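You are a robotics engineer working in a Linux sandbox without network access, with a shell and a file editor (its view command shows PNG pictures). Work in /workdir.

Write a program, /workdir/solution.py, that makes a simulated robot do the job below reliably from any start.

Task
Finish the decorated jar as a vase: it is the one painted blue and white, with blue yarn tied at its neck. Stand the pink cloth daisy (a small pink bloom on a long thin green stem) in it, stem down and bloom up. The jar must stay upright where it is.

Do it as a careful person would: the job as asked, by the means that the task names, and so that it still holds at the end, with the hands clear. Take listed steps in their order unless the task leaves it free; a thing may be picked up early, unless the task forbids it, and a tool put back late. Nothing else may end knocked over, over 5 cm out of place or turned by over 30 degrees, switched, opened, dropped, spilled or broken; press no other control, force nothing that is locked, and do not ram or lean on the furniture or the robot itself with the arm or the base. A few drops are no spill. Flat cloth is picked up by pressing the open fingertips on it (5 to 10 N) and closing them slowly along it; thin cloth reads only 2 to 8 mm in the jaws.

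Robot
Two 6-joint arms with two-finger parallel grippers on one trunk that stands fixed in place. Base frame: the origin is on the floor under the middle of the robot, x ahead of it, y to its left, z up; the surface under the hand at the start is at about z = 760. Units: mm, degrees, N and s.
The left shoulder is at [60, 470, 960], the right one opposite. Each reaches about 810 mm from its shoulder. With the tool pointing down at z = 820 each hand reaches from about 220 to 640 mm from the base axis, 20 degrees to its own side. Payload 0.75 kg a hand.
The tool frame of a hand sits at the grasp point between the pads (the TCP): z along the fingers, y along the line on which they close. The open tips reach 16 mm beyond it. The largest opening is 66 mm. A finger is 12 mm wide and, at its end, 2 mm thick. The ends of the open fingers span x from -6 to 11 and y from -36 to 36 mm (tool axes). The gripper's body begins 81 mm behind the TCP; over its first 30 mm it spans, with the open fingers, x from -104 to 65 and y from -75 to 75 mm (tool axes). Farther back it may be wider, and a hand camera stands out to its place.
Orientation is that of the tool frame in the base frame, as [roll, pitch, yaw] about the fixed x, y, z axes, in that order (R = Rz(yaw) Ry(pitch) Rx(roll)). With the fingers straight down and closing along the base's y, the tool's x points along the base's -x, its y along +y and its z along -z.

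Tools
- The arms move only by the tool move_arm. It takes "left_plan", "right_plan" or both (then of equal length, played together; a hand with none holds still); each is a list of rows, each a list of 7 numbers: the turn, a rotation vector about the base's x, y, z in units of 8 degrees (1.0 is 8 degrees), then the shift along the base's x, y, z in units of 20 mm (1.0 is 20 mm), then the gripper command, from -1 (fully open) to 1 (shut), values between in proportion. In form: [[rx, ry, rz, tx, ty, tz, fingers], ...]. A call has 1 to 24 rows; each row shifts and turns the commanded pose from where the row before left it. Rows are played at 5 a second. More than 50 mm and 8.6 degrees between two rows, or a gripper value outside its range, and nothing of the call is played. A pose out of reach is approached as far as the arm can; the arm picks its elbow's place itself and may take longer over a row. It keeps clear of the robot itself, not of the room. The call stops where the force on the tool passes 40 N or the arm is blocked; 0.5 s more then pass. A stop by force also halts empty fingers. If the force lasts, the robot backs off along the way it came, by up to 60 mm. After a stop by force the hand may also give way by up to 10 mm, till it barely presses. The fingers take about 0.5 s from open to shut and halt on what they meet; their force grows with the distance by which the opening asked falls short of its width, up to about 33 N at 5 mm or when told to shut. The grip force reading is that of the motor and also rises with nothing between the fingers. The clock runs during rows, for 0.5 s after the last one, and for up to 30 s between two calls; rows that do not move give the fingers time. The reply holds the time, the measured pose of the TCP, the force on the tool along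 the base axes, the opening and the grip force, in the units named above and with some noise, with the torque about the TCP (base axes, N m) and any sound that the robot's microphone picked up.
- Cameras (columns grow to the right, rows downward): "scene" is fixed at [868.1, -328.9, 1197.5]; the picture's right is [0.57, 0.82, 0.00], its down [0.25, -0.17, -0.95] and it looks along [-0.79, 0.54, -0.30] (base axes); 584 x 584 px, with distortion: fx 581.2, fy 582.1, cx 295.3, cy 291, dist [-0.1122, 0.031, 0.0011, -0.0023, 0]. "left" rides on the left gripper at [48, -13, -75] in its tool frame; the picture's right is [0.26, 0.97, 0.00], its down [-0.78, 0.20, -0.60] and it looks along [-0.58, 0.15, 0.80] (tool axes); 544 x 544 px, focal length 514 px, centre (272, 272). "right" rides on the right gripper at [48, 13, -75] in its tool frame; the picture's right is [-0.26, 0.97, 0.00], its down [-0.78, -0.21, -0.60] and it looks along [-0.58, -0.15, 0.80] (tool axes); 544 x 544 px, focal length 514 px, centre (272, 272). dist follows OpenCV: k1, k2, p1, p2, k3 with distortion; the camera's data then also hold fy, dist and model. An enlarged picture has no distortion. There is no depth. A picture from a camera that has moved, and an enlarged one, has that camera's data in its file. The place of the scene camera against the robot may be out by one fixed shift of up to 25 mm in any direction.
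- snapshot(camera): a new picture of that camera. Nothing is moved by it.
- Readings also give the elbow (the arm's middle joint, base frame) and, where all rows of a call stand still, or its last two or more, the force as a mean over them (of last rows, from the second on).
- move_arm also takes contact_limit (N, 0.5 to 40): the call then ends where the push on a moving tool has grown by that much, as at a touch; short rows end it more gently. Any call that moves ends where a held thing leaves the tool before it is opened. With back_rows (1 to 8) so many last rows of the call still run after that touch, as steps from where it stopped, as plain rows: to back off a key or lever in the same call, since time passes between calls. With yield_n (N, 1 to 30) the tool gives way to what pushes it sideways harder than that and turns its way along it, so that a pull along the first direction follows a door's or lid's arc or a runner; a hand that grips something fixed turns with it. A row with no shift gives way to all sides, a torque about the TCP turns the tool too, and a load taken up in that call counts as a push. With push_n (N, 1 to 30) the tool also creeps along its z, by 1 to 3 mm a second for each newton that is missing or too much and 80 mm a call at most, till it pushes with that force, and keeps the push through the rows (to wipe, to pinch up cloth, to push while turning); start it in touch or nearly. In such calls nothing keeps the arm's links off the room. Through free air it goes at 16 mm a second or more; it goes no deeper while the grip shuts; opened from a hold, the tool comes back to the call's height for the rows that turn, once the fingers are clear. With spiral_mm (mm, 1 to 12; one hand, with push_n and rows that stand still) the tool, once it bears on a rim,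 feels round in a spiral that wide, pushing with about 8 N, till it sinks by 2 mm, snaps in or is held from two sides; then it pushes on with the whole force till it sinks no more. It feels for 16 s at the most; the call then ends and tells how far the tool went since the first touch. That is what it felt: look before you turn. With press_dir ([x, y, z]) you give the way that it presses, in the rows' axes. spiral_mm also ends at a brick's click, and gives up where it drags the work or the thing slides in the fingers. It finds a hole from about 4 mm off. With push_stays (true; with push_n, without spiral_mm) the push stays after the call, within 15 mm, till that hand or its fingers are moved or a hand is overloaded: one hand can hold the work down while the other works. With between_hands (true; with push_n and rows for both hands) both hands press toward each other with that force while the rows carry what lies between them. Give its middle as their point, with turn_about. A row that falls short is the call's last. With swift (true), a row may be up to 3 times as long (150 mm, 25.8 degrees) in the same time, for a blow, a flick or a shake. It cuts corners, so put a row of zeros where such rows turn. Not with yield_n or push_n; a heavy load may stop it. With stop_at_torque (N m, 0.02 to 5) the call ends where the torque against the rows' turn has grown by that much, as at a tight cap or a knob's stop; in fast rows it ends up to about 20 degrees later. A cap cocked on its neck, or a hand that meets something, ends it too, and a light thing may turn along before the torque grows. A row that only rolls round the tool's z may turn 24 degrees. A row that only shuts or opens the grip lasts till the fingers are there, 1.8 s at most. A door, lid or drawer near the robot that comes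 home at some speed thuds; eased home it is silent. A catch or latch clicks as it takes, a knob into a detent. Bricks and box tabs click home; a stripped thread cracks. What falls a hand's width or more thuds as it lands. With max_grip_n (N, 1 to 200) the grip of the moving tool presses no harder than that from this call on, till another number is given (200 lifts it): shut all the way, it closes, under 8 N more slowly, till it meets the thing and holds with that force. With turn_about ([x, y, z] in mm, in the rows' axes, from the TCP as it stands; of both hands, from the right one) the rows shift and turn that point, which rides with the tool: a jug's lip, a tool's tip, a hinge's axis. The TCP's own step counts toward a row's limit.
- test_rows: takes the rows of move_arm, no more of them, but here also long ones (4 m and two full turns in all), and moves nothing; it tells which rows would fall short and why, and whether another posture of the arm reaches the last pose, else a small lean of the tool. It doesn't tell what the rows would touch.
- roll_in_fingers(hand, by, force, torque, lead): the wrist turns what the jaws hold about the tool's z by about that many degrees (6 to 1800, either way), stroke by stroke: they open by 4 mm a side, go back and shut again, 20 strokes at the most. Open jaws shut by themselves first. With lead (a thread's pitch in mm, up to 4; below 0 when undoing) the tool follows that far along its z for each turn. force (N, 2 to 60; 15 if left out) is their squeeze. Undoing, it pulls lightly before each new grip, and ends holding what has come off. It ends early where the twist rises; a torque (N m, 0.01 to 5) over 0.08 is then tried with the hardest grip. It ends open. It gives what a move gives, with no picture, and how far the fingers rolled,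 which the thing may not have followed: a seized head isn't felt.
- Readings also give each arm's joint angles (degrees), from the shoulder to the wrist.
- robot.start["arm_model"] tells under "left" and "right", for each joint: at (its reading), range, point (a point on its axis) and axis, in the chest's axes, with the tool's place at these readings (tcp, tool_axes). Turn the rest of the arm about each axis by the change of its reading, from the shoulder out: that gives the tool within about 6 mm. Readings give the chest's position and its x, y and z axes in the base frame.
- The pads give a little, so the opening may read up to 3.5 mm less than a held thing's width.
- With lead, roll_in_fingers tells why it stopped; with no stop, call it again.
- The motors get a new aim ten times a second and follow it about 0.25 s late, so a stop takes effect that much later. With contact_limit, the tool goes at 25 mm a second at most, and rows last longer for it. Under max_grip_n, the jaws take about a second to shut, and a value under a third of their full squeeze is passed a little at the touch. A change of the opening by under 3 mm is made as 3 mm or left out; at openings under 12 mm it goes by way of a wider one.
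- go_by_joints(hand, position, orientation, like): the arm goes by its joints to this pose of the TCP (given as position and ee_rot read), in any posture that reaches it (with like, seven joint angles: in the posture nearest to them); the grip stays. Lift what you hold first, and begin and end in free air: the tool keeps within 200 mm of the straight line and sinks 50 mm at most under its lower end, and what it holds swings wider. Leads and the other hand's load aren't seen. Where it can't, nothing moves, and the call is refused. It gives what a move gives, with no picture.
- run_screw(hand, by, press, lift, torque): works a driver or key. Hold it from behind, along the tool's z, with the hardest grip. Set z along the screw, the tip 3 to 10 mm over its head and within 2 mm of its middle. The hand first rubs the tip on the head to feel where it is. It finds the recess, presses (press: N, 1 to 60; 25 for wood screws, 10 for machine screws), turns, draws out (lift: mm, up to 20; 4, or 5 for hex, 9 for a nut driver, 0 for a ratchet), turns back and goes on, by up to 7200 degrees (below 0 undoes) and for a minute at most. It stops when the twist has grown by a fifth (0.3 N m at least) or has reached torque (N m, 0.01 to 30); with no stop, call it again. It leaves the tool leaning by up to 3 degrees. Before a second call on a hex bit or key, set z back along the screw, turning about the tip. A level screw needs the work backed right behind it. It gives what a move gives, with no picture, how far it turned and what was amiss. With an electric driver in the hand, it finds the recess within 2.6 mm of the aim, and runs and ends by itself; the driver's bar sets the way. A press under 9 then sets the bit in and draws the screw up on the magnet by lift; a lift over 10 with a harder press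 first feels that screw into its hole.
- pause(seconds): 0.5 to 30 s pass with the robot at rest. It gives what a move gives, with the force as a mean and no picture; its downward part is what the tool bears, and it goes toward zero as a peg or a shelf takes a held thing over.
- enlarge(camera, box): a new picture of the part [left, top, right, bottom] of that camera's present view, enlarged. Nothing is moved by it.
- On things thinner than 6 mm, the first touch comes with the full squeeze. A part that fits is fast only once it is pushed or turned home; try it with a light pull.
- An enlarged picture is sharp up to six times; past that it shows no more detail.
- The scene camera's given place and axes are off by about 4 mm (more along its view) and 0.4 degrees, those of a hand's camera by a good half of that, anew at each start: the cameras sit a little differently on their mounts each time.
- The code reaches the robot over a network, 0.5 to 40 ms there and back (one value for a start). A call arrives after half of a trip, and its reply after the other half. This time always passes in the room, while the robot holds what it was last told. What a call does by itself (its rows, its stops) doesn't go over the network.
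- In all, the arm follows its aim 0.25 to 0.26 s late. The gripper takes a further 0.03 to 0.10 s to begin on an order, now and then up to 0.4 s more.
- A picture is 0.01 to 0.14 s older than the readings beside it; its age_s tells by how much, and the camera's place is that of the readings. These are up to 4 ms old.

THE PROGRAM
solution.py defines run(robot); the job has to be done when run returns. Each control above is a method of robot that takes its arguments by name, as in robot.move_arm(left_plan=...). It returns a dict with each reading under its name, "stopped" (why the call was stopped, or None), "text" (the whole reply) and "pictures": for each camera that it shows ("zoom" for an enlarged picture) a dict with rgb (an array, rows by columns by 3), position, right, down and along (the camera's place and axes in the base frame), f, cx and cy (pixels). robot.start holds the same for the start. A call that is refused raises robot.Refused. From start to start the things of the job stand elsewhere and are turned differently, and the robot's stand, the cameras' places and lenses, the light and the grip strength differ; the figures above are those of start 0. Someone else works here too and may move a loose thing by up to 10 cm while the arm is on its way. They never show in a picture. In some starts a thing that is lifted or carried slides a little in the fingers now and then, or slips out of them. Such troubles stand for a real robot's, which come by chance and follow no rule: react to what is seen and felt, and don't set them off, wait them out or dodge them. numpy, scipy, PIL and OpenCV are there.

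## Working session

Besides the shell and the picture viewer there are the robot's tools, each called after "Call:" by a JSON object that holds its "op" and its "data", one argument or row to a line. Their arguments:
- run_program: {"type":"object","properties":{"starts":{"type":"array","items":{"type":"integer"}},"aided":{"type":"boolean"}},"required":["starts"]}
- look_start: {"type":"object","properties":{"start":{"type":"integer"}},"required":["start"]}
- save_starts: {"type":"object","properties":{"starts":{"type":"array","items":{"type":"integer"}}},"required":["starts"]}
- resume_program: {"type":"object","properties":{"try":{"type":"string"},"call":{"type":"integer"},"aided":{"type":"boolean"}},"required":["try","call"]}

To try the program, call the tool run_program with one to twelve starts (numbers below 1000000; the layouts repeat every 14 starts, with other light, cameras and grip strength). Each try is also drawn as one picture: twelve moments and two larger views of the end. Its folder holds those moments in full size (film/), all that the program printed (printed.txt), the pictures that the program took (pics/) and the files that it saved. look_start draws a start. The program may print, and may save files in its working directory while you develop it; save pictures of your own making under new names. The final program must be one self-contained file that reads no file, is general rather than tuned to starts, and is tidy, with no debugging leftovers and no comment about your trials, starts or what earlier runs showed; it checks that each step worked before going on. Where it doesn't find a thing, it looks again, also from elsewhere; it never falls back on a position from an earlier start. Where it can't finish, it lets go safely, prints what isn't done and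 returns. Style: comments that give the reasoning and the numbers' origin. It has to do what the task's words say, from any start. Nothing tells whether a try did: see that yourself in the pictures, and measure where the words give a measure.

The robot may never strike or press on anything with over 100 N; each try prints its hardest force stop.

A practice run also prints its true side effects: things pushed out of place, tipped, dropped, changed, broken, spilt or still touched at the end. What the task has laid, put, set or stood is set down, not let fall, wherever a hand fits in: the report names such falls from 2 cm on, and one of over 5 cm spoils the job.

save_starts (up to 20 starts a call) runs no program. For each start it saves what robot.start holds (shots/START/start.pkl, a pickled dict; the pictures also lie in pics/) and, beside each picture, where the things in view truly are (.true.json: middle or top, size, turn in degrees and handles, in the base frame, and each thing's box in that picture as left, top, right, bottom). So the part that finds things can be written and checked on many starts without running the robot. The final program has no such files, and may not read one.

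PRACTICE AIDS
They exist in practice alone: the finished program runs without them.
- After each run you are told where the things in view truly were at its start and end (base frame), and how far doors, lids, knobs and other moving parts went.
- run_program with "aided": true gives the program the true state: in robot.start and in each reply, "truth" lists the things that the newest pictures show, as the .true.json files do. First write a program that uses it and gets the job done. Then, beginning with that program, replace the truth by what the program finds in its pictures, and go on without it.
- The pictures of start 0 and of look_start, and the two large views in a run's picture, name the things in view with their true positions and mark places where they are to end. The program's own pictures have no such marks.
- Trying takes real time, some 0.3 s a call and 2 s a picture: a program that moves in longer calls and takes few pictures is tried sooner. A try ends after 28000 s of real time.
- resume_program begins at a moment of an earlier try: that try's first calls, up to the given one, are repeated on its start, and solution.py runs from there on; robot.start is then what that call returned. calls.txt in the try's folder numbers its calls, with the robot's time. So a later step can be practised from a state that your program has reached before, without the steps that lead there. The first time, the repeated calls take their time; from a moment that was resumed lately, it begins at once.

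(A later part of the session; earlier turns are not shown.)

```bash
cd /workdir && cat dev/p2.py
```

```text
# ---------------------------------------------------------------- the arms

class Arm:
    """One arm: its model, its newest readings and its moves."""

    def __init__(self, robot, name):
        self.robot, self.name = robot, name
        self.grip, self.slipped = OPEN, False
        self.hold = None  # The daisy in the tool's axes as they are read, while it is in the fingers.
        start = robot.start
        model = start["arm_model"][name]
        self.used = [i for i, (low, high) in enumerate(model["range"]) if high > low]
        self.range = np.array(model["range"])[self.used]
        chest = np.array(start["chest axes"])
        axes = unit(np.array(model["axis"])[self.used]) @ chest
        points = np.vstack([np.array(model["point"])[self.used], model["tcp"]]) @ chest + start["chest position"]
        tool = Rotation.from_matrix((np.array(model["tool_axes"]) @ chest).T).as_matrix()
        # The model is given at the present readings; turn it back to all joints at zero.
        for k, i in enumerate(self.used):
            back = turn(axes[k], -model["at"][i])
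            points[k + 1:] = (points[k + 1:] - points[k]) @ back.T + points[k]
            axes[k + 1:] = axes[k + 1:] @ back.T
            tool = back @ tool
        self.axes, self.points, self.tool, self.shoulder = axes, points, tool, points[1]
        self.read(start)
        self.station, self.moved = Station(name, self.position), False
        eye, camera = camera_pose(start["pictures"][name])
        self.mount = (eye - self.position) @ self.rotation, self.rotation.T @ camera

    def read(self, reply):
        self.position = np.array(reply[self.name + "_position"])
        self.rotation = Rotation.from_euler("xyz", reply[self.name + "_ee_rot"], degrees=True).as_matrix()
        self.joints = np.array(reply[self.name + "_joint angles"])[self.used]
        self.gap, self.force = reply[self.name + "_finger_gap"], reply[self.name + "_wrist_force"]

    def forward(self, joints):
        """Joint points (n, 7, 3; the last is the TCP) and tool axes (n, 3, 3)."""
        joints = np.atleast_2d(joints)
        rotation, chain = np.eye(3), [np.tile(self.points[0], (len(joints), 1))]
        for k in range(6):
            rotation = rotation @ turn(self.axes[k], joints[:, k])
            chain.append(chain[-1] + rotation @ (self.points[k + 1] - self.points[k]))
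        return np.stack(chain, 1), rotation @ self.tool

    def solve(self, position, rotation):
        """Joint angles for a pose, with the elbow up and the wrist bent down as at the start; None if out of reach.

        The last three axes meet in the wrist, so the first three follow from its place alone.
        """
        ax, (_, shoulder, elbow, _, wrist, _, tcp) = self.axes, self.points
        aim = position + rotation @ self.tool.T @ (wrist - tcp) - shoulder
        upper, fore = elbow - shoulder, wrist - elbow
        a, b, reach = np.linalg.norm([upper, fore, aim], axis=1)
        if not 180 < reach < a + b - 15:  # Neither folded up nor straight; the command leads the arm by up to 15 mm.
            return None
        q = np.zeros(6)
        q[0] = angle_about(ax[0], np.cross(ax[1], UP), aim)
        q[2] = np.degrees(np.arccos((reach ** 2 - a * a - b * b) / (2 * a * b))) - angle_about(ax[2], upper, fore)
        q[1] = angle_about(ax[1], upper + turn(ax[2], q[2]) @ fore, turn(ax[0], -q[0]) @ aim)
        rest = (turn(ax[0], q[0]) @ turn(ax[1], q[1]) @ turn(ax[2], q[2])).T @ rotation @ self.tool.T
        frame = np.array([ax[3], ax[4], np.cross(ax[3], ax[4])])
        q[3:] = Rotation.from_matrix(frame @ rest @ frame.T).as_euler("XYX", degrees=True)
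        q[5] *= np.sign(ax[5] @ ax[3])
        return q if self.margin(q) > 0 else None

    def solve_all(self, poses):
        """Joint angles for poses that follow each other; None if one is out of reach or a joint would wrap round."""
        joints = []
        for pose in poses:
            q = self.solve(*pose)
            if q is None or (joints and np.abs(q - joints[-1]).max() > 70):
                return None
            joints.append(q)
        return np.array(joints)

    def margin(self, q):
        """Degrees to spare. Six are kept for a hand's error; with the wrist within 15 of straight its rolls race."""
        return min((q - self.range[:, 0]).min() - 6, (self.range[:, 1] - q).min() - 6, q[..., 4].min() - 15)

    def balls(self, joints=None, hold=None):
        """Balls (n, m, 4) that cover the arm at these joint angles, and the daisy if it is held."""
        chain, rotation = self.forward(self.joints if joints is None else joints)
        steps = np.linspace(0, 1, 6)[:, None]
        links = [chain[:, None, i] * (1 - steps) + chain[:, None, j] * steps for i, j in ((1, 2), (2, 4))]
        riders, hold = HAND_BALLS, hold or self.hold
        if hold:
            riders = np.r_[riders, np.c_[hold.at(np.linspace(0, DAISY_LENGTH, 8)), [BLOOM_RADIUS] + 7 * [5]]]
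        centres = np.concatenate(links + [chain[:, None, 6] + riders[:, :3] @ rotation.transpose(0, 2, 1)], 1)
        radii = np.r_[np.full(12, 38.0), riders[:, 3]]  # The links are about 60 mm square.
        return np.dstack([centres, np.tile(radii, (len(centres), 1))])

    def faces(self, target):
        """Whether the hand's camera has the target in the middle third of its picture."""
        eye, axes = self.position + self.rotation @ self.mount[0], self.rotation @ self.mount[1]
        return angle_between(axes[:, 2], target - eye) < 9

    def send(self, rows, **options):
        """Plays rows of turn and shift with the present grip. Returns why the call was stopped, or None."""
        plan = np.c_[rows[:, :3] / 8, rows[:, 3:] / 20, np.full(len(rows), self.grip)]
        reply = self.robot.move_arm(**{self.name + "_plan": plan.tolist()}, **options)
        self.read(reply)
        self.moved = True
        return reply["stopped"]

    def play(self, positions, rotations):
        """Moves by the steps between these poses."""
        turns = Rotation.from_matrix(rotations[1:] @ rotations[:-1].transpose(0, 2, 1)).as_rotvec(degrees=True)
        rows = np.c_[turns, np.diff(positions, axis=0)]
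        for part in np.array_split(rows, -(-len(rows) // 24)):
            stopped = self.send(part)
            if stopped:
                self.slipped |= "left the tool" in stopped
                raise Trouble(f"the {self.name} arm {stopped}")

    def follow(self, path):
        chain, rotations = self.forward(path)
        self.play(chain[:, 6], rotations)

    def straight(self, position, rotation, step):
        """One straight move, in rows of this length; a turn counts as the way of a point 250 mm out."""
        swing = Rotation.from_matrix(rotation @ self.rotation.T).as_rotvec()
        count = int(max(distance(position, self.position), 250 * np.linalg.norm(swing)) / step) + 1
        share = np.r_[np.linspace(0, 1, count + 1), 1][:, None]
        self.play(self.position + share * (position - self.position),
                  Rotation.from_rotvec(share * swing).as_matrix() @ self.rotation)

    def touches(self):
        """On a way down, friction reads as an upward push of up to 10 N; a touch adds 2 N for each millimetre."""
        return self.force[2] > 12

    def settle(self, position, rotation, step=10.0, within=2.0):
        """The soft joints come to rest off their command, so what is left of the way is commanded again."""
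        for _ in range(4):
            self.straight(position, rotation, step)
            if distance(position, self.position) < within or self.touches():
                break
        if distance(position, self.position) > 12:
            raise Trouble(f"the {self.name} arm does not get to its place")

    def unjam(self):
        """The elbow is straight at 11 degrees and jams at its stop beyond that; a move by joints bends it again."""
        if self.joints[2] > 15:
            return
        position = self.position + 30 * flat(self.shoulder - self.position)
        joints, like = self.solve(position, self.rotation), np.zeros(7)
        if joints is not None:
            like[self.used] = joints
            angles = Rotation.from_matrix(self.rotation).as_euler("xyz", degrees=True)
            self.read(self.robot.go_by_joints(
                hand=self.name, position=position.tolist(), orientation=angles.tolist(), like=like.tolist()))
            self.moved = True

    def fingers(self, grip, **options):
        """The daisy rolls as the fingers close on it, which can end the call early; then it is given again."""
        self.grip, self.slipped = grip, False
        if self.send(np.zeros((6, 6)), **options):
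            self.send(np.zeros((6, 6)), **options)


# ---------------------------------------------------------------- planning
# Costs are in rough degrees of wrist motion. They only rank choices that are all possible.

def jar_gap(balls, jar):
    """Least gap between the balls and the jar."""
    beside = np.maximum(distance(balls[..., :2], jar[:2]) - JAR_RADIUS, 0)
    above = np.maximum(balls[..., 2] - TABLE_Z - JAR_HEIGHT, 0)
    return (np.hypot(beside, above) - balls[..., 3]).min(-1)


def room(balls, jar=None, others=None):
    """Least gap, for each posture, between the balls and the table, the robot's stand, the jar and other balls."""
    centres = balls[..., :3]
    gaps = [centres[..., 2] - TABLE_Z, distance(centres, np.clip(centres, *PLANK)),
            distance(centres[..., :2], POLE) - 60]
    if others is not None:
        others = others.reshape(-1, 4)
        # The other arm's place is uncertain too, by about 20 mm.
        gaps.append((distance(centres[..., None, :], others[:, :3]) - others[:, 3]).min(-1) - 20)
    gap = (np.min(gaps, 0) - balls[..., 3]).min(-1)
    return gap if jar is None else np.minimum(gap, jar_gap(balls, jar))


def sight(eye, targets, balls):
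    """Least gap between the balls and the lines from the eye to the targets."""
    balls, lines = balls.reshape(-1, 4), np.atleast_2d(targets) - eye
    centres = balls[:, :3] - eye
    share = np.clip(centres @ lines.T / (lines ** 2).sum(1), 0, 1)
    return (distance(centres[:, None], share[..., None] * lines) - balls[:, 3:]).min()


# Ways to bend a swing, the mildest first: bulges of the first three joints, and a lead or lag of the wrist.
DETOURS = sorted(itertools.product((0, -12, 12, -25, 25), (0, -8, -18, -32), (0, -14, 14), (0, -0.25, 0.25)),
                 key=lambda d: np.linalg.norm(np.multiply(d, (1, 0.8, 0.8, 40))))


def route(arm, start, goal, jar, others=None, hold=None):
    """Joint angles, one set for each row, of a clear swing from start to goal; None if there is none."""
    def path_of(count, *detour):
        share = (1 - np.cos(np.linspace(0, np.pi, count + 1)))[:, None] / 2
        bulge = np.r_[detour[:3], detour[3] * (goal - start)[3:]]
        return start + share * (goal - start) + np.sin(np.pi * share) * bulge

    for detour in DETOURS:
        path = path_of(30, *detour)
        # The elbow must not come near straight, where the robot might choose to flip it.
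        if path[:, 2].min() < min(30, start[2], goal[2]) - 0.1 or arm.margin(path) < min(0, arm.margin(start)) - 0.1:
            continue
        balls = arm.balls(path, hold)
        # Keep 45 mm from what is known, for sag and lag, and 75 mm from the table, for the low things on it.
        gaps = np.minimum(room(balls, jar, others), 0.6 * (balls[..., 2] - balls[..., 3] - TABLE_Z).min(1))
        # The ends may be closer than that; from them the gap has to widen with the way gone.
        travel = np.r_[0, np.cumsum(distance(balls[1:], balls[:-1]).max(1))]
        wanted = np.minimum(45, np.minimum(gaps[0] + travel / 8, gaps[-1] + (travel[-1] - travel) / 8) - 6)
        if (gaps >= wanted).all():
            # At most 40 mm and 0.12 rad a row, safely under the 50 mm and 8.6 degrees allowed.
            chain, rotations = arm.forward(path)
            swings = Rotation.from_matrix(rotations[1:] @ rotations[:-1].transpose(0, 2, 1)).magnitude()
            rows = 30 * max(distance(chain[1:, 6], chain[:-1, 6]).max() / 40, swings.max() / 0.12)
            return path_of(int(rows) + 2, *detour)
    return None


# A way to take the daisy from above: the place on its stem, the side of the hand's camera (-1: towards the tip),
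# the fingers' tilt towards the tip and their roll about the stem.
Grasp = namedtuple("Grasp", "from_top side tilt roll")
# The stem is bare between the bloom's cup (to 14 mm from the top) and the leaves (43 to 115 mm), and below those.
# Only a hold near the top stays above the jar's rim; the two low ones serve to fetch the daisy to a better place.
# Tilted fingers overhang the bloom, so they keep farther from it.
GRASPS = [Grasp(*g) for g in itertools.product((32, 38, 135, 170), (-1, 1), (5, 15, -5, 25, -15, -30), (0, 10, -10))
          if g[0] == (38 if g[2] > 15 else 32) or g[0] > 115]


def grasp_pose(daisy, grasp, over_yarn=False):
    """The tool's true pose for a grasp.

    For a stem that lies flat the fingertips are on the table. Over yarn they keep 5 mm up, as far as that leaves them
    4 mm under the stem's middle.
    """
    across = unit(np.cross(UP, daisy.axis))
    y, z = -grasp.side * across, turn(across, grasp.tilt) @ np.cross(across, daisy.axis)
    rotation = turn(daisy.axis, grasp.roll) @ np.column_stack([np.cross(y, z), y, z])
    position = daisy.at(grasp.from_top) - rotation @ PINCH
    lowest = (position + FINGERTIPS @ rotation.T)[:, 2].min()
    floor = np.clip(daisy.at(grasp.from_top)[2] - 4, TABLE_Z, TABLE_Z + 5 * over_yarn)
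    return position + max(floor - lowest, 0) * UP, rotation


def approach(position, rotation, height):
    """The pose at this height over a grasp.

    The last 16 mm are plumb. Above them the hand backs off along its camera's line of sight to the pinch, which
    keeps the stem in the picture.
    """
    back = rotation @ np.array([0.5, 0, -1])
    return position + 16 * UP + (height - 16) * back / back[2], rotation


def upright_pose(hold, heading, jar, tip_height, lean=0.0):
    """Tool pose with the fingers on this heading and the stem in the jar's neck, its tip this high over the table."""
    rotation = align(hold.axis, UP)
    rotation = turn(level(heading + 90), lean) @ turn(UP, angle_about(UP, rotation[:, 2], level(heading))) @ rotation
    tip = Rod(jar + (JAR_HEIGHT - 25) * UP, rotation @ hold.axis).at_height(TABLE_Z + tip_height)
    return tip - rotation @ hold.tip, rotation


def rim_gap(hold, jar):
    """Gap between hand and jar when a daisy held in this way stands on the jar's floor."""
    position, rotation = upright_pose(hold, 0.0, jar, JAR_FLOOR, LEAN)
    return jar_gap(np.c_[position + HAND_BALLS[:, :3] @ rotation.T, HAND_BALLS[:, 3]], jar)


def over_mouth(jar):
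    """Points of the stem over the jar that the cameras should see."""
    return jar + np.outer(JAR_HEIGHT + np.array([10, 70, 130]), UP)


def bloom_zone(jar):
    """The ball that holds the bloom of a standing daisy, whichever way it leans."""
    return np.array([[*jar[:2], STANDING_Z, 90.0]])


def insertions(arm, hold, jar):
    """Yields (heading, joint angles from over the mouth to the end of the retreat) for all headings in reach."""
    for heading in range(0, 360, 10):
        position, rotation = upright_pose(hold, heading, jar, JAR_FLOOR, LEAN)
        joints = arm.solve_all([upright_pose(hold, heading, jar, JAR_HEIGHT + 60), upright_pose(hold, heading, jar, 60),
                                (position, rotation), (position - RETREAT * level(heading), rotation)])
        if joints is not None and room(arm.balls(joints, hold)[:, :-8]).min() > 15:
            yield heading, joints


class Carry(namedtuple("Carry", "cost heading joints path")):
    """The swing to the jar, and the joint angles of the insertion that follows it."""

    def postures(self):
        return np.r_[self.joints, self.path[::3]]


def plan_carry(arm, start, hold, jar, eye, avoid=()):
    """The best Carry from these joint angles, or None.

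    Good ones leave the joints room for corrections, do not hide the stem from the eye and keep off the headings
    to avoid.
    """
    options = []
    for heading, joints in insertions(arm, hold, jar):
        cost = 3 * max(22 - arm.margin(joints), 0) + 2 * max(50 - joints[:, 2].min(), 0)
        cost += max(15 - sight(eye, over_mouth(jar), arm.balls(joints[0], hold)[:, :-8]), 0)
        cost += sum(3 * max(40 - angle_between(level(heading), level(h)), 0) for h in avoid)
        options.append((cost + 0.1 * np.abs(joints[0] - start).max(), heading, joints))
    for cost, heading, joints in sorted(options, key=lambda o: o[0])[:5]:
        path = route(arm, start, joints[0], jar, hold=hold)
        if path is not None:
            return Carry(cost, heading, joints, path)
    return None


def reaches_jar(arm, jar):
    """Whether the arm can stand a daisy that it holds in the plainest way in the jar."""
    daisy = Rod.resting(LYING_Z * UP, 0.0)
    return any(insertions(arm, daisy.held_by(*grasp_pose(daisy, GRASPS[0])), jar))


Pick = namedtuple("Pick", "cost arm grasp hover carry")


def plan_pick(arms, daisy, jar, eye, failed=()):
    """The best Pick, or None. Its carry is None if the daisy has to be laid down and taken again.

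    After two failed Picks with one arm and side, another comes out ahead.
    """
    options = []
    for arm, grasp in itertools.product(arms, GRASPS):
        position, rotation = grasp_pose(daisy, grasp)
        poses = approach(position, rotation, HOVER), (position, rotation), (position + HOVER * UP, rotation)
        joints = arm.solve_all(poses)
        gap = -1 if joints is None else room(arm.balls(joints)[:, :12 + len(HAND_BALLS)], jar).min()
        if gap > 4:
            # Best is a hand nearly upright, with its camera on the stem, room beside the jar and joints to spare.
            cost = grasp.from_top / 2 + 40 * (grasp.side > 0) + abs(grasp.tilt - 5) + 2 * abs(grasp.roll)
            cost += 4 * max(22 - gap, 0) + 2 * max(15 - arm.margin(joints), 0) + max(50 - joints[:, 2].min(), 0)
            cost += 25 * sum(pick.arm is arm and pick.grasp.side == grasp.side for pick in failed)
            options.append((cost, arm, grasp, joints, daisy.held_by(position, rotation)))
    best, able = None, [arm for arm in arms if reaches_jar(arm, jar)]
    for cost, arm, grasp, (hover, _, lifted), hold in sorted(options, key=lambda o: o[0]):
        if best and cost >= best.cost:
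            break
        carry = plan_carry(arm, lifted, hold, jar, eye) if arm in able and rim_gap(hold, jar) > 10 else None
        cost += carry.cost if carry else 300
        if not best or cost < best.cost:
            best = Pick(cost, arm, grasp, hover, carry)
    return best


def viewpoints(arm, target, slope):
    """Yields (cost, eye, joint angles) for places all round the shoulder, with the hand's camera on the target.

    Best is to look down by this slope from 400 mm; nearer, the picture would not hold the whole of a daisy. The hand
    keeps to the space over the robot and the front of the table: half a metre out, and not behind the stand.
    """
    for offset, height in itertools.product(square_grid(np.arange(-500, 501, 100.0)), (300, 380, 460, 540)):
        eye = np.r_[(arm.shoulder + offset)[:2], TABLE_Z + height]
        far, along = distance(eye, target), unit(target - eye)
        if far > 400 and np.linalg.norm(offset) < 510 and eye[0] > PLANK[0, 0]:
            right = unit(np.cross(UP, along) + 1e-9)
            rotation = np.column_stack([right, np.cross(along, right), along]) @ arm.mount[1].T
            joints = arm.solve(eye - rotation @ arm.mount[0], rotation)
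            if joints is not None:
                cost = far / 10 + abs(angle_between(along, UP) - 90 - slope) + 0.05 * np.abs(joints - arm.joints).max()
                yield cost, eye, joints
```

```bash
cd /workdir && cat dev/p3.py
```

```text
def ways_to_lay(arm, hold, choices, jar):
    """Yields (resting Rod, tool pose, joint angles over it) for each of the choices that the arm can lay down."""
    for daisy in choices:
        if distance(daisy.at(np.linspace(0, DAISY_LENGTH, 8)), jar).min() < 110:  # Leaves a hand's room by the jar.
            continue
        rotation = align(hold.axis, daisy.axis)
        rotation = turn(daisy.axis, angle_about(daisy.axis, rotation[:, 2], -UP)) @ rotation
        position = daisy.tip + 3 * UP - rotation @ hold.tip
        joints = arm.solve_all([(position + HOVER * UP, rotation), (position, rotation)])
        if joints is not None and room(arm.balls(joints, hold)[:, :-8], jar).min() > 8:
            if route(arm, arm.joints, joints[0], jar) is not None:
                yield daisy, (position, rotation), joints[0]


# ---------------------------------------------------------------- the job

class Job:
    """The steps of the job, and what is known of the room."""

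    def __init__(self, robot):
        self.robot = robot
        self.arms = [Arm(robot, name) for name in ("left", "right")]
        self.hand = self.arms[0]  # The arm that handles the daisy; the free one only looks.
        picture = robot.start["pictures"]["scene"]
        self.scene = View(picture, Station("scene", picture["position"]))
        self.survey = Survey()
        self.survey.add(self.scene)
        self.cloth = Cloth()
        self.jar, self.jar_seen = None, False  # Where it was seen last, and whether that was in the newest look.
        self.daisy = self.last_place = None  # The resting daisy, and where to begin a search for it.
        self.grasp = self.pinched = None  # The newest Grasp, and the daisy in the tool's true axes as it was taken.
        self.picks, self.pinches = [], []  # Each Pick begun, with its daisy's top, and where the fingers have closed.
        self.headings = []  # Those on which the present hold has been brought over the jar.
        self.maybe_in_jar = False  # The daisy has been carried there and not been laid down since.
        self.way_out = []  # Tool poses that lead from where the hand is into free air.

    def other(self, arm):
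        return self.arms[arm is self.arms[0]]

    @property
    def free(self):
        return self.other(self.hand)

    def in_reach(self, places):
        """Within an arm's 810 mm, give or take the error of a first look."""
        return np.min([distance(places[..., :2], arm.shoulder[:2]) for arm in self.arms], 0) < 830

    # ------------------------------------------------------------ moving

    def go(self, arm, joints):
        """Swings an arm to these joint angles; the other one makes way if it has to."""
        other = self.other(arm)
        for _ in range(2):
            path = route(arm, arm.joints, joints, self.jar, other.balls())
            if path is not None and room(arm.balls(joints), None, other.balls()).min() > 10:
                return arm.follow(path)
            self.park(other)
        raise Trouble(f"there is no clear way for the {arm.name} arm")

    def park(self, arm):
        """Takes a hand out of the way: fingers down, high up, ahead of its own shoulder."""
        joints = arm.solve(arm.shoulder + [300, 0, 140], turn(level(90), 180))
        path = route(arm, arm.joints, joints, self.jar, self.other(arm).balls())
        if path is not None:
            arm.follow(path)

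    def back_out(self):
        while self.way_out:
            self.hand.straight(*self.way_out.pop(0), step=12)

    def aim(self, arm, target, slope, points=None, eyes=(), busy=None):
        """Points a hand's camera at the target. False if it cannot be done.

        It should see the points past the other arm, from another side than the eyes do, and it has to stay clear
        of the joint angles that the other arm will be busy in.
        """
        other = self.other(arm)
        points = target if points is None else points
        busy = other.balls(busy)
        obstacles = other.balls()[0]
        if self.jar is not None:  # The daisy may be standing in it.
            obstacles = np.r_[obstacles, bloom_zone(self.jar)]
        keep_out = np.r_[obstacles, busy.reshape(-1, 4)]
        options = []
        for cost, eye, joints in viewpoints(arm, target, slope):
            balls = arm.balls(joints)
            # The hand keeps higher than anything that stands on a craft table.
            if room(balls, self.jar, keep_out).min() > 40 and balls[0, 12:, 2].min() > TABLE_Z + 230:
                cost += 3 * max(15 - sight(eye, points, busy[0]), 0)
                cost += 2 * max(15 - sight(self.scene.eye, points, balls), 0)
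                cost += sum(max(75 - acute(flat(e - target), flat(eye - target)), 0) ** 2 / 40 for e in eyes)
                options.append((cost, joints))
        for _, joints in sorted(options, key=lambda o: o[0])[:8]:
            path = route(arm, arm.joints, joints, self.jar, obstacles)
            if path is not None:
                arm.follow(path)
                return True
        return False

    def watch_jar(self, busy, eyes):
        """Points the free hand's camera at the air over the jar, so flatly that it sees a hanging stem's length."""
        return self.aim(self.free, np.r_[self.jar[:2], STANDING_Z], 28, over_mouth(self.jar), eyes, busy)

    # ------------------------------------------------------------ looking

    def take(self, name, box=None):
        """A new View of a camera's picture, or of a part of it."""
        arm = next((a for a in self.arms if a.name == name), None)
        if arm and arm.moved:  # Till the cloth tells better, the hand's error is taken to be as before.
            arm.station, arm.moved = Station(name, arm.position, arm.station.error), False
        station = arm.station if arm else self.scene.station
        if box is None:
            view = View(self.robot.snapshot(camera=name)["pictures"][name], station)
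        else:
            view = View(self.robot.enlarge(camera=name, box=box)["pictures"]["zoom"], station)
        # All else hangs on the scene camera, so it gets more ties than a hand.
        if station.matches < (60 if arm else 250):
            self.survey.add(view)
        return view

    def enlarge(self, view, points, margin=45):
        """A sharper View round the points, or the same one if that would gain nothing."""
        pixels = view.project(points)
        if not view.inside(np.r_[pixels, [pixels.mean(0)]]).any():
            return view
        pad = margin * view.scale(points.mean(0))
        low, high = np.maximum(pixels.min(0) - pad, 0), np.minimum(pixels.max(0) + pad, view.size)
        half = max((high - low).max(), view.size[0] / 6) / 2  # Past six times there is no more detail.
        if half > 0.4 * view.size[0]:
            return view
        middle = np.clip((low + high) / 2, half, view.size - half)
        return self.take(view.station.name, [int(v) for v in np.r_[middle - half, middle + half]])

    def look(self, arms, points=None):
        """New Views of the scene camera and of these hands, enlarged round the points.

        The jar is found anew each time, since someone may move it.
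        """
        reply = self.robot.pause(seconds=0.5)  # Pictures are older than their readings; at rest that does no harm.
        for arm in self.arms:
            arm.read(reply)
        wide = [self.take(name) for name in ["scene"] + [arm.name for arm in arms]]
        close = wide if points is None else [self.enlarge(view, points) for view in wide]
        views = tied(list(dict.fromkeys(wide + close)))
        for view in views:
            self.cloth.add(view)
        jar = find_jar(views, self.in_reach)
        self.jar_seen = jar is not None
        if self.jar_seen:
            self.jar = jar
        return close

    def spot_daisy(self, views):
        """The resting daisy, or None if no view shows 40 mm of its stem, which is more than the print can feign."""
        def examine(view, bloom):
            close = self.enlarge(view, bloom + DAISY_LENGTH * level(np.arange(0, 360, 30)), 10)
            bloom = min(blooms_at(close, bloom[2]), key=lambda b: distance(b, bloom), default=bloom)
            return resting_daisy(close, bloom)

        # A bloom may hang over the table's edge or be propped up. Two cameras have to agree on that, stem and all.
        for bloom in filter(self.in_reach, blooms_in_space(tied(views))):
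            if abs(bloom[2] - LYING_Z) > 10 and TABLE_Z - 20 < bloom[2] < STANDING_Z - 30:
                best, second = sorted((examine(view, bloom) for view in tied(views)), key=lambda f: -f.seen)[:2]
                if best.seen > 40 and second.seen > 20 and angle_between(best.rod.axis, second.rod.axis) < 20:
                    return best.rod
        # To a single camera, a daisy in the jar looks like one that lies behind it.
        found = [examine(view, bloom) for view in views for bloom in filter(self.in_reach, blooms_at(view, LYING_Z))
                 if not self.maybe_in_jar or sight(view.eye, bloom, bloom_zone(self.jar)) > 0]
        best = max(found, key=lambda f: f.seen, default=None)
        return best.rod if best and best.seen > 40 else None

    def stands(self):
        """Whether the daisy is seen standing in the jar. An arm may hide it, so the hands try other sides in turn."""
        middle = np.r_[self.jar[:2], STANDING_Z]
        points = np.r_[middle + 70 * level(np.arange(0, 360, 90)), [self.jar + 90 * UP]]
        views = []
        for arm in (self.free, self.hand, self.free, self.hand):
            if views and not self.aim(arm, middle, 30, points, [view.eye for view in views]):
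                continue
            views = [v for v in views if v.station.name != "scene"] + tied(self.look([arm], points))
            if any(stands_in(self.jar, bloom, views) for bloom in blooms_in_space(views)):
                return True
        return False

    def search(self):
        """Yields at once, and then each time that a hand's camera has been pointed at another place.

        The places last known come first, then the rest of the cloth within reach, nearest first.
        """
        yield
        known = [p for p in (self.last_place, self.jar) if p is not None]
        first = (known + [self.hand.position])[0]
        rest = sorted(filter(self.in_reach, self.cloth.places()), key=lambda p: distance(p, first))
        seen = []
        for place in known + rest:
            # From 420 mm a hand's camera takes in 220 mm to each side.
            if len(seen) < 12 and all(distance(place, p) > 170 for p in seen):
                seen.append(place)
                # Shut fingers hide the middle of the picture, so an open hand is preferred.
                arms = sorted(self.arms, key=lambda a: distance(a.shoulder, place) + 400 * (a.grip == SHUT))
                if any(self.aim(arm, place, 60) for arm in arms):
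                    yield

    def locate(self):
        """Finds the jar and the resting daisy."""
        daisy = None
        for _ in self.search():
            daisy = self.spot_daisy(self.look(self.arms)) or daisy
            if daisy and self.jar is not None:
                self.daisy, self.last_place = daisy, daisy.at(60)
                return
        raise Trouble("the jar was not found" if self.jar is None else "the daisy was not found")

    # ------------------------------------------------------------ picking up and laying down

    def follow_daisy(self, first):
        """Finds the resting daisy again from close by. Returns the hand's own View.

        That one has to show the stem: what error is left in its pose is the fingers' too, and cancels. The first
        look allows for the error of a far view and needs the bloom as well; later the hand may hide that.
        """
        views = self.look(self.arms if first else [self.hand], self.daisy.ends())
        own = next(v for v in views if v.station is self.hand.station)
        pivot, slide, span = self.grasp.from_top, 35 if first else 15, (18, DAISY_LENGTH - 8)
        slack = np.array([25, 25, 3, 25, 25, 0.7])  # The tip is on the table, and the bloom nearly as high as thought.
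        traces = traces_near([own], self.daisy, pivot, 20, slide, span)
        if traces:
            others = [v for v in tied(views) if v is not own]
            traces += traces_near(others, fuse(self.daisy, traces, slack), pivot, 8, 12, span)[:1]
            rod = fuse(self.daisy, traces, slack)
            fit, slid = slide_to_bloom([own] + others, rod, 2 * slide)
            if fit > 0.2 or not first:
                self.daisy = slid if fit > 0.2 else rod
                return own
        raise Trouble("the daisy is no longer where it was seen")

    def pick_up(self):
        """Takes the daisy by its stem and lifts it."""
        if not any(reaches_jar(arm, self.jar) for arm in self.arms):
            raise Trouble("the jar is out of reach")
        failed = [pick for pick, top in self.picks if distance(top, self.daisy.top) < 20]
        plan = plan_pick(self.arms, self.daisy, self.jar, self.scene.eye, failed)
        if plan is None:
            raise Trouble("no hand can take the daisy where it lies")
        self.picks.append((plan, self.daisy.top))
        self.hand, self.grasp, self.headings = plan.arm, plan.grasp, []
        hand, self.free.grip = self.hand, OPEN
        # The free hand takes its post first, so that the daisy spends no more time in the air than it must.
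        if not (plan.carry and self.watch_jar(plan.carry.postures(), [self.scene.eye])):
            self.park(self.free)
        hand.grip = AJAR
        self.go(hand, plan.hover)
        # Down in stages, each corrected by a look; at 16 mm the fingertips are still above the stem.
        for height in (40, 16, 16):
            view = self.follow_daisy(first=height == 40)
            pose = grasp_pose(self.daisy, self.grasp, yarn_under(view, self.daisy, self.grasp))
            joints = hand.solve(*pose)
            if joints is not None and jar_gap(hand.balls(joints), self.jar).min() < 0:
                raise Trouble("the jar is in the hand's way")
            position, rotation = hand.station.reading_for(*pose)
            self.way_out = [(position + (HOVER + 15) * UP, rotation)]
            hand.settle(*approach(position, rotation, height))
        hand.fingers(NARROW)
        # The hand's height is known to about 3 mm. That is too little for a stem that lies flat, or that has been
        # missed here before, so then the fingertips feel for the table.
        lies_flat = self.daisy.at(self.grasp.from_top)[2] < TABLE_Z + 7
        missed = any(distance(p, pose[0]) < 15 for p in self.pinches)
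        for lower in (0, 2, 4, 6, 8) if lies_flat or missed else (0,):
            hand.settle(position - lower * UP, rotation, within=1.5)
            if hand.touches():
                break
        self.pinches.append(pose[0])
        hand.hold = self.pinched = self.daisy.held_by(*pose)
        hand.fingers(SHUT, max_grip_n=SQUEEZE)
        self.back_out()
        # A camera on the bloom's side sees the lifted bloom in line with where it lay, and is not asked.
        views = self.look([hand if self.grasp.side < 0 else self.free], self.daisy.ends())
        if slide_to_bloom(views, self.daisy, 10)[0] > 0.3 or not self.holds():
            # The fingers may have caught something else, so they open only when they are down again.
            self.put_down(position + 8 * UP, rotation)
            raise Trouble("the daisy did not come up with the fingers")

    def put_down(self, position, rotation):
        """Lowers the hand to this pose over the table, opens it and lifts it away."""
        hand = self.hand
        self.way_out = [(position + (HOVER + 15) * UP, rotation)]
        # The last piece is not corrected, which could press on the table.
        hand.settle(position + 12 * UP, rotation, within=3)
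        hand.straight(position, rotation, step=5)
        hand.hold, self.maybe_in_jar = None, False
        hand.fingers(AJAR)
        self.back_out()

    def true_hold(self):
        """The daisy in the tool's true axes: it can swing about the pinch, but the pinch stays between the pads."""
        return self.pinched.turned(self.grasp.from_top, self.hand.hold.axis)

    def lay_down(self, to_take_again):
        """Lays the daisy on bare cloth near by; if asked, so that a hand can take it from there to the jar."""
        hand = self.hand
        held = hand.hold.placed(hand.position, hand.rotation)
        choices = [Rod.resting(np.r_[place[:2], LYING_Z], heading)
                   for place in filter(self.in_reach, self.cloth.places()) for heading in range(0, 360, 30)]
        choices.sort(key=lambda c: distance(c.top, [self.jar, held.top]).sum() + angle_between(c.axis, held.axis))
        ways = ways_to_lay(hand, self.true_hold(), filter(self.cloth.is_bare_round, choices), self.jar)
        for laid, pose, hover in itertools.islice(ways, 60):
            plan = plan_pick(self.arms, laid, self.jar, self.scene.eye) if to_take_again else None
            if not to_take_again or (plan and plan.carry):
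                self.go(hand, hover)
                self.look([hand])  # Tells the hand's error in this posture.
                self.check_hold()
                self.last_place = laid.at(60)
                return self.put_down(*hand.station.reading_for(*pose))
        raise Trouble("there is no place to lay the daisy down")

    def holds(self):
        """Whether the daisy is in the fingers.

        Empty fingers read under 0.4 mm, but the pads give so much that a held stem may do so too. Unless the robot
        has felt it slip, the hand's own camera is then asked for the piece that sticks out on its side, be it stem
        or bloom, and last the other cameras.
        """
        hand, pivot = self.hand, self.grasp.from_top
        if hand.gap > 0.8:
            return True
        if hand.slipped:
            return False
        view = View(self.robot.snapshot(camera=hand.name)["pictures"][hand.name], Station(hand.name, hand.position))
        rod = self.pinched.placed(hand.position, hand.rotation)
        span = pivot - self.grasp.side * np.array([12, 36])
        # A quarter of that piece is more than chance gives; a held bloom fills 3 % of the picture.
        if trace(view, rod, pivot, unit(rod.at(pivot) - view.eye), 25, 6, span).seen > 6:
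            return True
        if self.grasp.side > 0 and view.pink.mean() > 0.015:
            return True
        rod = hand.hold.placed(hand.position, hand.rotation)
        traces = traces_near(tied(self.look([self.free], rod.ends())), rod, pivot, 60, 32, (20, DAISY_LENGTH - 8))
        return any(slide_to_bloom([t.view], t.rod, 40)[0] > 0.2 for t in traces)

    def check_hold(self):
        if not self.holds():
            self.hand.hold, self.last_place = None, np.r_[self.hand.position[:2], TABLE_Z]
            raise Trouble("the daisy has left the fingers")

    # ------------------------------------------------------------ standing it in the jar

    def measure(self, thorough):
        """Finds the held daisy with the cameras that stand by, and brings the hand's hold up to date.

        A thorough look allows for the hand's whole error and for a swing in the fingers, and needs the stem from
        two sides and the jar as well. The others only follow the part that is still above the rim. Returns the Rod.
        """
        self.check_hold()
        hand, pivot = self.hand, self.grasp.from_top
        guess = hand.hold.placed(hand.position, hand.rotation)
        span = pivot + 15, np.clip(guess.top[2] - TABLE_Z - JAR_HEIGHT, pivot + 45, DAISY_LENGTH - 8)
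        swing, slide = (60, 32) if thorough else (15, 9)
        views, traces = [], []
        for last in (False, False, True):
            new = tied(self.look([self.free], np.r_[guess.ends(), [self.jar + 90 * UP]]))
            new = [v for v in new if all(distance(v.eye, old.eye) > 20 for old in views)]
            views += new
            traces += traces_near(new, guess, pivot, swing, slide, span)
            # At 18 degrees between two views, half a millimetre in each makes 2 mm in depth.
            if not thorough or (spread_of(traces) > 18 and self.jar_seen):
                break
            if last or not self.watch_jar(None, [t.view.eye for t in traces] + [v.eye for v in views[1:]]):
                raise Trouble("the held stem and the jar were not seen from two sides")
        rod = fuse(guess, traces)
        fit, slid = slide_to_bloom(views, rod, 40 if thorough else 20)
        rod = slid if fit > 0.15 else rod
        hand.hold = rod.held_by(hand.position, hand.rotation)
        return rod

    def bring_over_jar(self):
        """Carries the daisy till its stem hangs plumb, 25 mm over the mouth. Returns the fingers' heading.

        Returns None if this hold will not do: it is out of reach, too low for the rim, or has failed three times.
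        """
        hand, heading, failed = self.hand, None, list(self.headings)
        self.look([self.free])
        for _ in range(8):
            if len(failed) > 2 or rim_gap(self.true_hold(), self.jar) < 0:
                return None
            usable = heading in dict(insertions(hand, hand.hold, self.jar))
            pose = upright_pose(hand.hold, heading, self.jar, JAR_HEIGHT + 25) if usable else None
            if pose and distance(pose[0], hand.position) < 70:
                hand.settle(*pose, step=12)
            else:
                carry = plan_carry(hand, hand.joints, hand.hold, self.jar, self.scene.eye, failed)
                if carry is None:
                    return None
                heading, self.maybe_in_jar = carry.heading, True
                self.headings = failed + [heading]
                in_the_way = room(self.free.balls(), None, hand.balls(carry.postures())).min() < 20
                if in_the_way or not self.free.faces(np.r_[self.jar[:2], STANDING_Z]):
                    self.watch_jar(carry.postures(), [self.scene.eye])
                self.go(hand, carry.joints[0])
            rod = self.measure(thorough=True)
            # That leaves the stem some 20 mm of the mouth to each side.
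            if distance(rod.tip, self.jar + (JAR_HEIGHT + 25) * UP) < 6 and angle_between(rod.axis, UP) < 4:
                return heading
        raise Trouble("the stem does not come to rest over the mouth")

    def stand_in_jar(self, heading):
        """Lowers the stem to the jar's floor, lets go and draws the hand back."""
        hand, jar = self.hand, self.jar
        self.way_out = [upright_pose(hand.hold, heading, jar, JAR_HEIGHT + 40)]
        try:
            # Looks when the tip is through the neck, and before the leaves get there.
            for height in (JAR_HEIGHT - 25, 55):
                hand.settle(*upright_pose(hand.hold, heading, jar, height), within=3)
                in_mouth = self.measure(thorough=False).at_height(TABLE_Z + JAR_HEIGHT)
                # The hand now hides part of the jar, so only a plain shift of it is believed.
                if distance(self.jar, jar) > 20 or distance(in_mouth[:2], jar[:2]) > MOUTH_RADIUS - 10:
                    raise Trouble("the stem is not in the middle of the mouth")
            # The joints' friction is already taken up on this way down, and a correction could push the jar.
            for height, step in ((JAR_FLOOR + 14, 8), (JAR_FLOOR + 1, 4)):
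                hand.straight(*upright_pose(hand.hold, heading, jar, height, LEAN), step)
        except Trouble:
            # A daisy that leaves the fingers here is in the jar, and lifting the hand could pull it out.
            if hand.hold and self.holds():
                raise
        hand.hold, self.last_place = None, self.jar
        back = hand.position - RETREAT * level(heading)
        self.way_out = [(back, hand.rotation), (back + RETREAT * UP, hand.rotation)]
        hand.fingers(OPEN)
        self.back_out()

    # ------------------------------------------------------------ the whole

    def work(self):
        """One go at whatever is left of the job. True when the daisy is seen standing in the jar."""
        self.back_out()
        for arm in self.arms:
            arm.unjam()
        if self.hand.hold:
            self.check_hold()
        elif self.maybe_in_jar and self.stands():
            return True
        else:
            self.locate()
            self.pick_up()
        heading = self.bring_over_jar()
        if heading is None:
            self.lay_down(to_take_again=True)
            return False
        self.stand_in_jar(heading)
        return self.stands()

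    def give_up(self):
        self.back_out()
        if self.hand.hold:
            self.lay_down(to_take_again=False)


def run(robot):
    failures = (Trouble, robot.Refused, np.linalg.LinAlgError, cv2.error)
    job, troubles = Job(robot), Counter()
    # Most troubles pass with another go; one that comes a fifth time will not.
    for _ in range(15):
        try:
            if job.work():
                print("The daisy stands in the jar.")
                return
        except failures as trouble:
            print("Trouble:", trouble)
            troubles[str(trouble)] += 1
            if troubles[str(trouble)] == 5:
                break
    try:
        job.give_up()
    except failures as trouble:
        print("Trouble:", trouble)
    print("Not done: the daisy was not seen standing in the jar.")
```

```bash
cd /workdir && cat dev/tail.py && cat dev/s.sh && cat dev/rd.py && ls runs | tail -20
```

```text
# ======== dev only ========
import pickle, io, time, traceback, functools
np.set_printoptions(precision=1, suppress=True, linewidth=250)
_lines = []
class Log:
    def __init__(s, robot): s.r=robot; s.start=robot.start; s.Refused=robot.Refused; s.log=[('start',{},robot.start,'start')]; s.tag=''; s.clock=0
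    def __getattr__(s, name):
        def f(**kw):
            out=getattr(s.r,name)(**kw)
            tag=[fr.name for fr in traceback.extract_stack() if fr.name in ('locate','pick_up','bring_over_jar','stand_in_jar','stands','lay_down','holds')]
            s.log.append((name,kw,out,tag[-1] if tag else '')); s.clock=out.get('clock',s.clock)
            if out.get('stopped'): say('STOPPED',out['stopped'])
            if 'sound' in out.get('text',''): say('SOUND',[l for l in out['text'].split('\n') if 'sound' in l])
            return out
        return f
_robot=None
def say(*words):
    b=io.StringIO(); print(f'[{len(_robot.log)-1} {_robot.clock:.0f}s]' if _robot else '',*words,file=b); _lines.append(b.getvalue().replace('\n',' ').replace('array','').replace('np.float32','').replace('np.float64',''))
def _wrap(owner,name,after,before=None):
    old=owner[name] if isinstance(owner,dict) else getattr(owner,name)
    @functools.wraps(old)
    def f(*a,**k):
        pre=before(*a,**k) if before else None
        out=old(*a,**k); after(out,pre,*a,**k); return out
    if isinstance(owner,dict): owner[name]=f
    else: setattr(owner,name,f)
G=globals()
_wrap(Job,'look',lambda o,p,s,*a,**k: say('look',[(v.station.name[0],v.station.matches,v.station.error) for v in o],'jar',s.jar if s.jar_seen else None))
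_wrap(Job,'aim',lambda o,p,s,arm,*a,**k: say('aim',arm.name,o,arm.joints))
_wrap(Job,'park',lambda o,p,s,arm: say('park',arm.name))
_wrap(Job,'spot_daisy',lambda o,p,s,v: say('spot',o and o.ends()))
_wrap(Job,'stands',lambda o,p,s,*a: say('stands',o))
_wrap(Job,'holds',lambda o,p,s: say('holds',o,'gap',s.hand.gap,'calls',len(_robot.log)-p),lambda s:len(_robot.log))
_wrap(Job,'follow_daisy',lambda o,p,s,**k: say('  lying moved',s.daisy.at(s.grasp.from_top)-p.at(s.grasp.from_top),'height',s.daisy.at([s.grasp.from_top,DAISY_LENGTH])[:,2]-TABLE_Z),lambda s,**k:s.daisy)
_wrap(Job,'measure',lambda o,p,s,thorough: say('  held tip',o.tip-s.jar,'moved',o.ends()-p.ends(),'tilt',round(angle_between(o.axis,UP),1),'swing',round(angle_between(s.hand.hold.axis,s.pinched.axis)),'rimgap',round(rim_gap(s.true_hold(),s.jar))),lambda s,thorough:s.hand.hold.placed(s.hand.position,s.hand.rotation))
_wrap(Job,'put_down',lambda o,p,s,*a: say('PUT DOWN'))
_wrap(Arm,'fingers',lambda o,p,s,g,**k: say('fingers',g,'gap',s.gap,'at',s.position))
_wrap(Arm,'settle',lambda o,p,s,pos,rot,*a,**k: say('    settle left',pos-s.position,'calls',len(_robot.log)-p),lambda *a,**k:len(_robot.log))
_wrap(G,'plan_pick',lambda o,p,*a: say('plan',o and (round(o.cost),o.arm.name,tuple(o.grasp),o.carry and o.carry.heading),'cpu',round(time.process_time()-p,1)),lambda *a:time.process_time())
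_wrap(G,'traces_near',lambda o,p,views,*a: say('    traces',[v.station.name[0] for v in views],[(t.view.station.name[0],round(t.seen),round(np.ptp(t.marks))) for t in o],'spread',round(spread_of(o))))
_wrap(G,'slide_to_bloom',lambda o,p,views,rod,reach: say('    bloom',round(float(o[0]),2),'slid',round((o[1].top-rod.top)@rod.axis,1)))
_wrap(G,'resting_daisy',lambda o,p,view,bloom: say('   resting',view.station.name,round(o.seen),o.rod.ends()))
_wrap(G,'yarn_under',lambda o,p,*a: o and say('    yarn under'))
_wrap(G,'stands_in',lambda o,p,jar,bloom,views: say('    stands_in',o,bloom-jar))
_print=print
def print(*a,**k):
    _print(*a,**k)
    if 'file' not in k: say('PRINT',*a)
#HOOK
_run=run
def run(robot):
    global _robot
    _robot=Log(robot); t=time.process_time()
    try: _run(_robot)
    finally:
        pickle.dump(_robot.log,open('log.pkl','wb')); open('say.txt','w').write('\n'.join(_lines)+'\n'); _print('cpu',round(time.process_time()-t))
#!/bin/bash
# s.sh RUN [from] [to]
sed 's/look \[.*\] jar/look jar/' runs/$1/say.txt | cut -c1-170 | sed -n "${2:-1},${3:-200}p"
import sys,pickle,numpy as np
np.set_printoptions(precision=1,suppress=True,linewidth=200)
log=pickle.load(open(f'runs/{sys.argv[1]}/log.pkl','rb')); a,b=int(sys.argv[2]),int(sys.argv[3])
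for i,(n,kw,r,tag) in enumerate(log):
    if a<=i<=b and n=='move_arm':
        h='left' if 'left_plan' in kw else 'right'; rows=np.array(kw[h+'_plan'])
        print(i,h[0],len(rows),'d',rows[:,3:6].sum(0)*20,'r',rows[:,:3].sum(0)*8,'g',rows[-1,6],'->',np.array(r[h+'_position']),np.array(r[h+'_ee_rot']),'F',np.array(r[h+'_wrist_force']),'gap',r[h+'_finger_gap'],r[h+'_grasp_force'],r['stopped'] or '')
016_start152
016_start82
016_start83
016_start84
016_start85
016_start87
016_start93
016_start96
017_start110
017_start138
017_start166
017_start18
017_start180
017_start194
017_start208
017_start222
017_start88
017_start89
017_start90
017_start91
```

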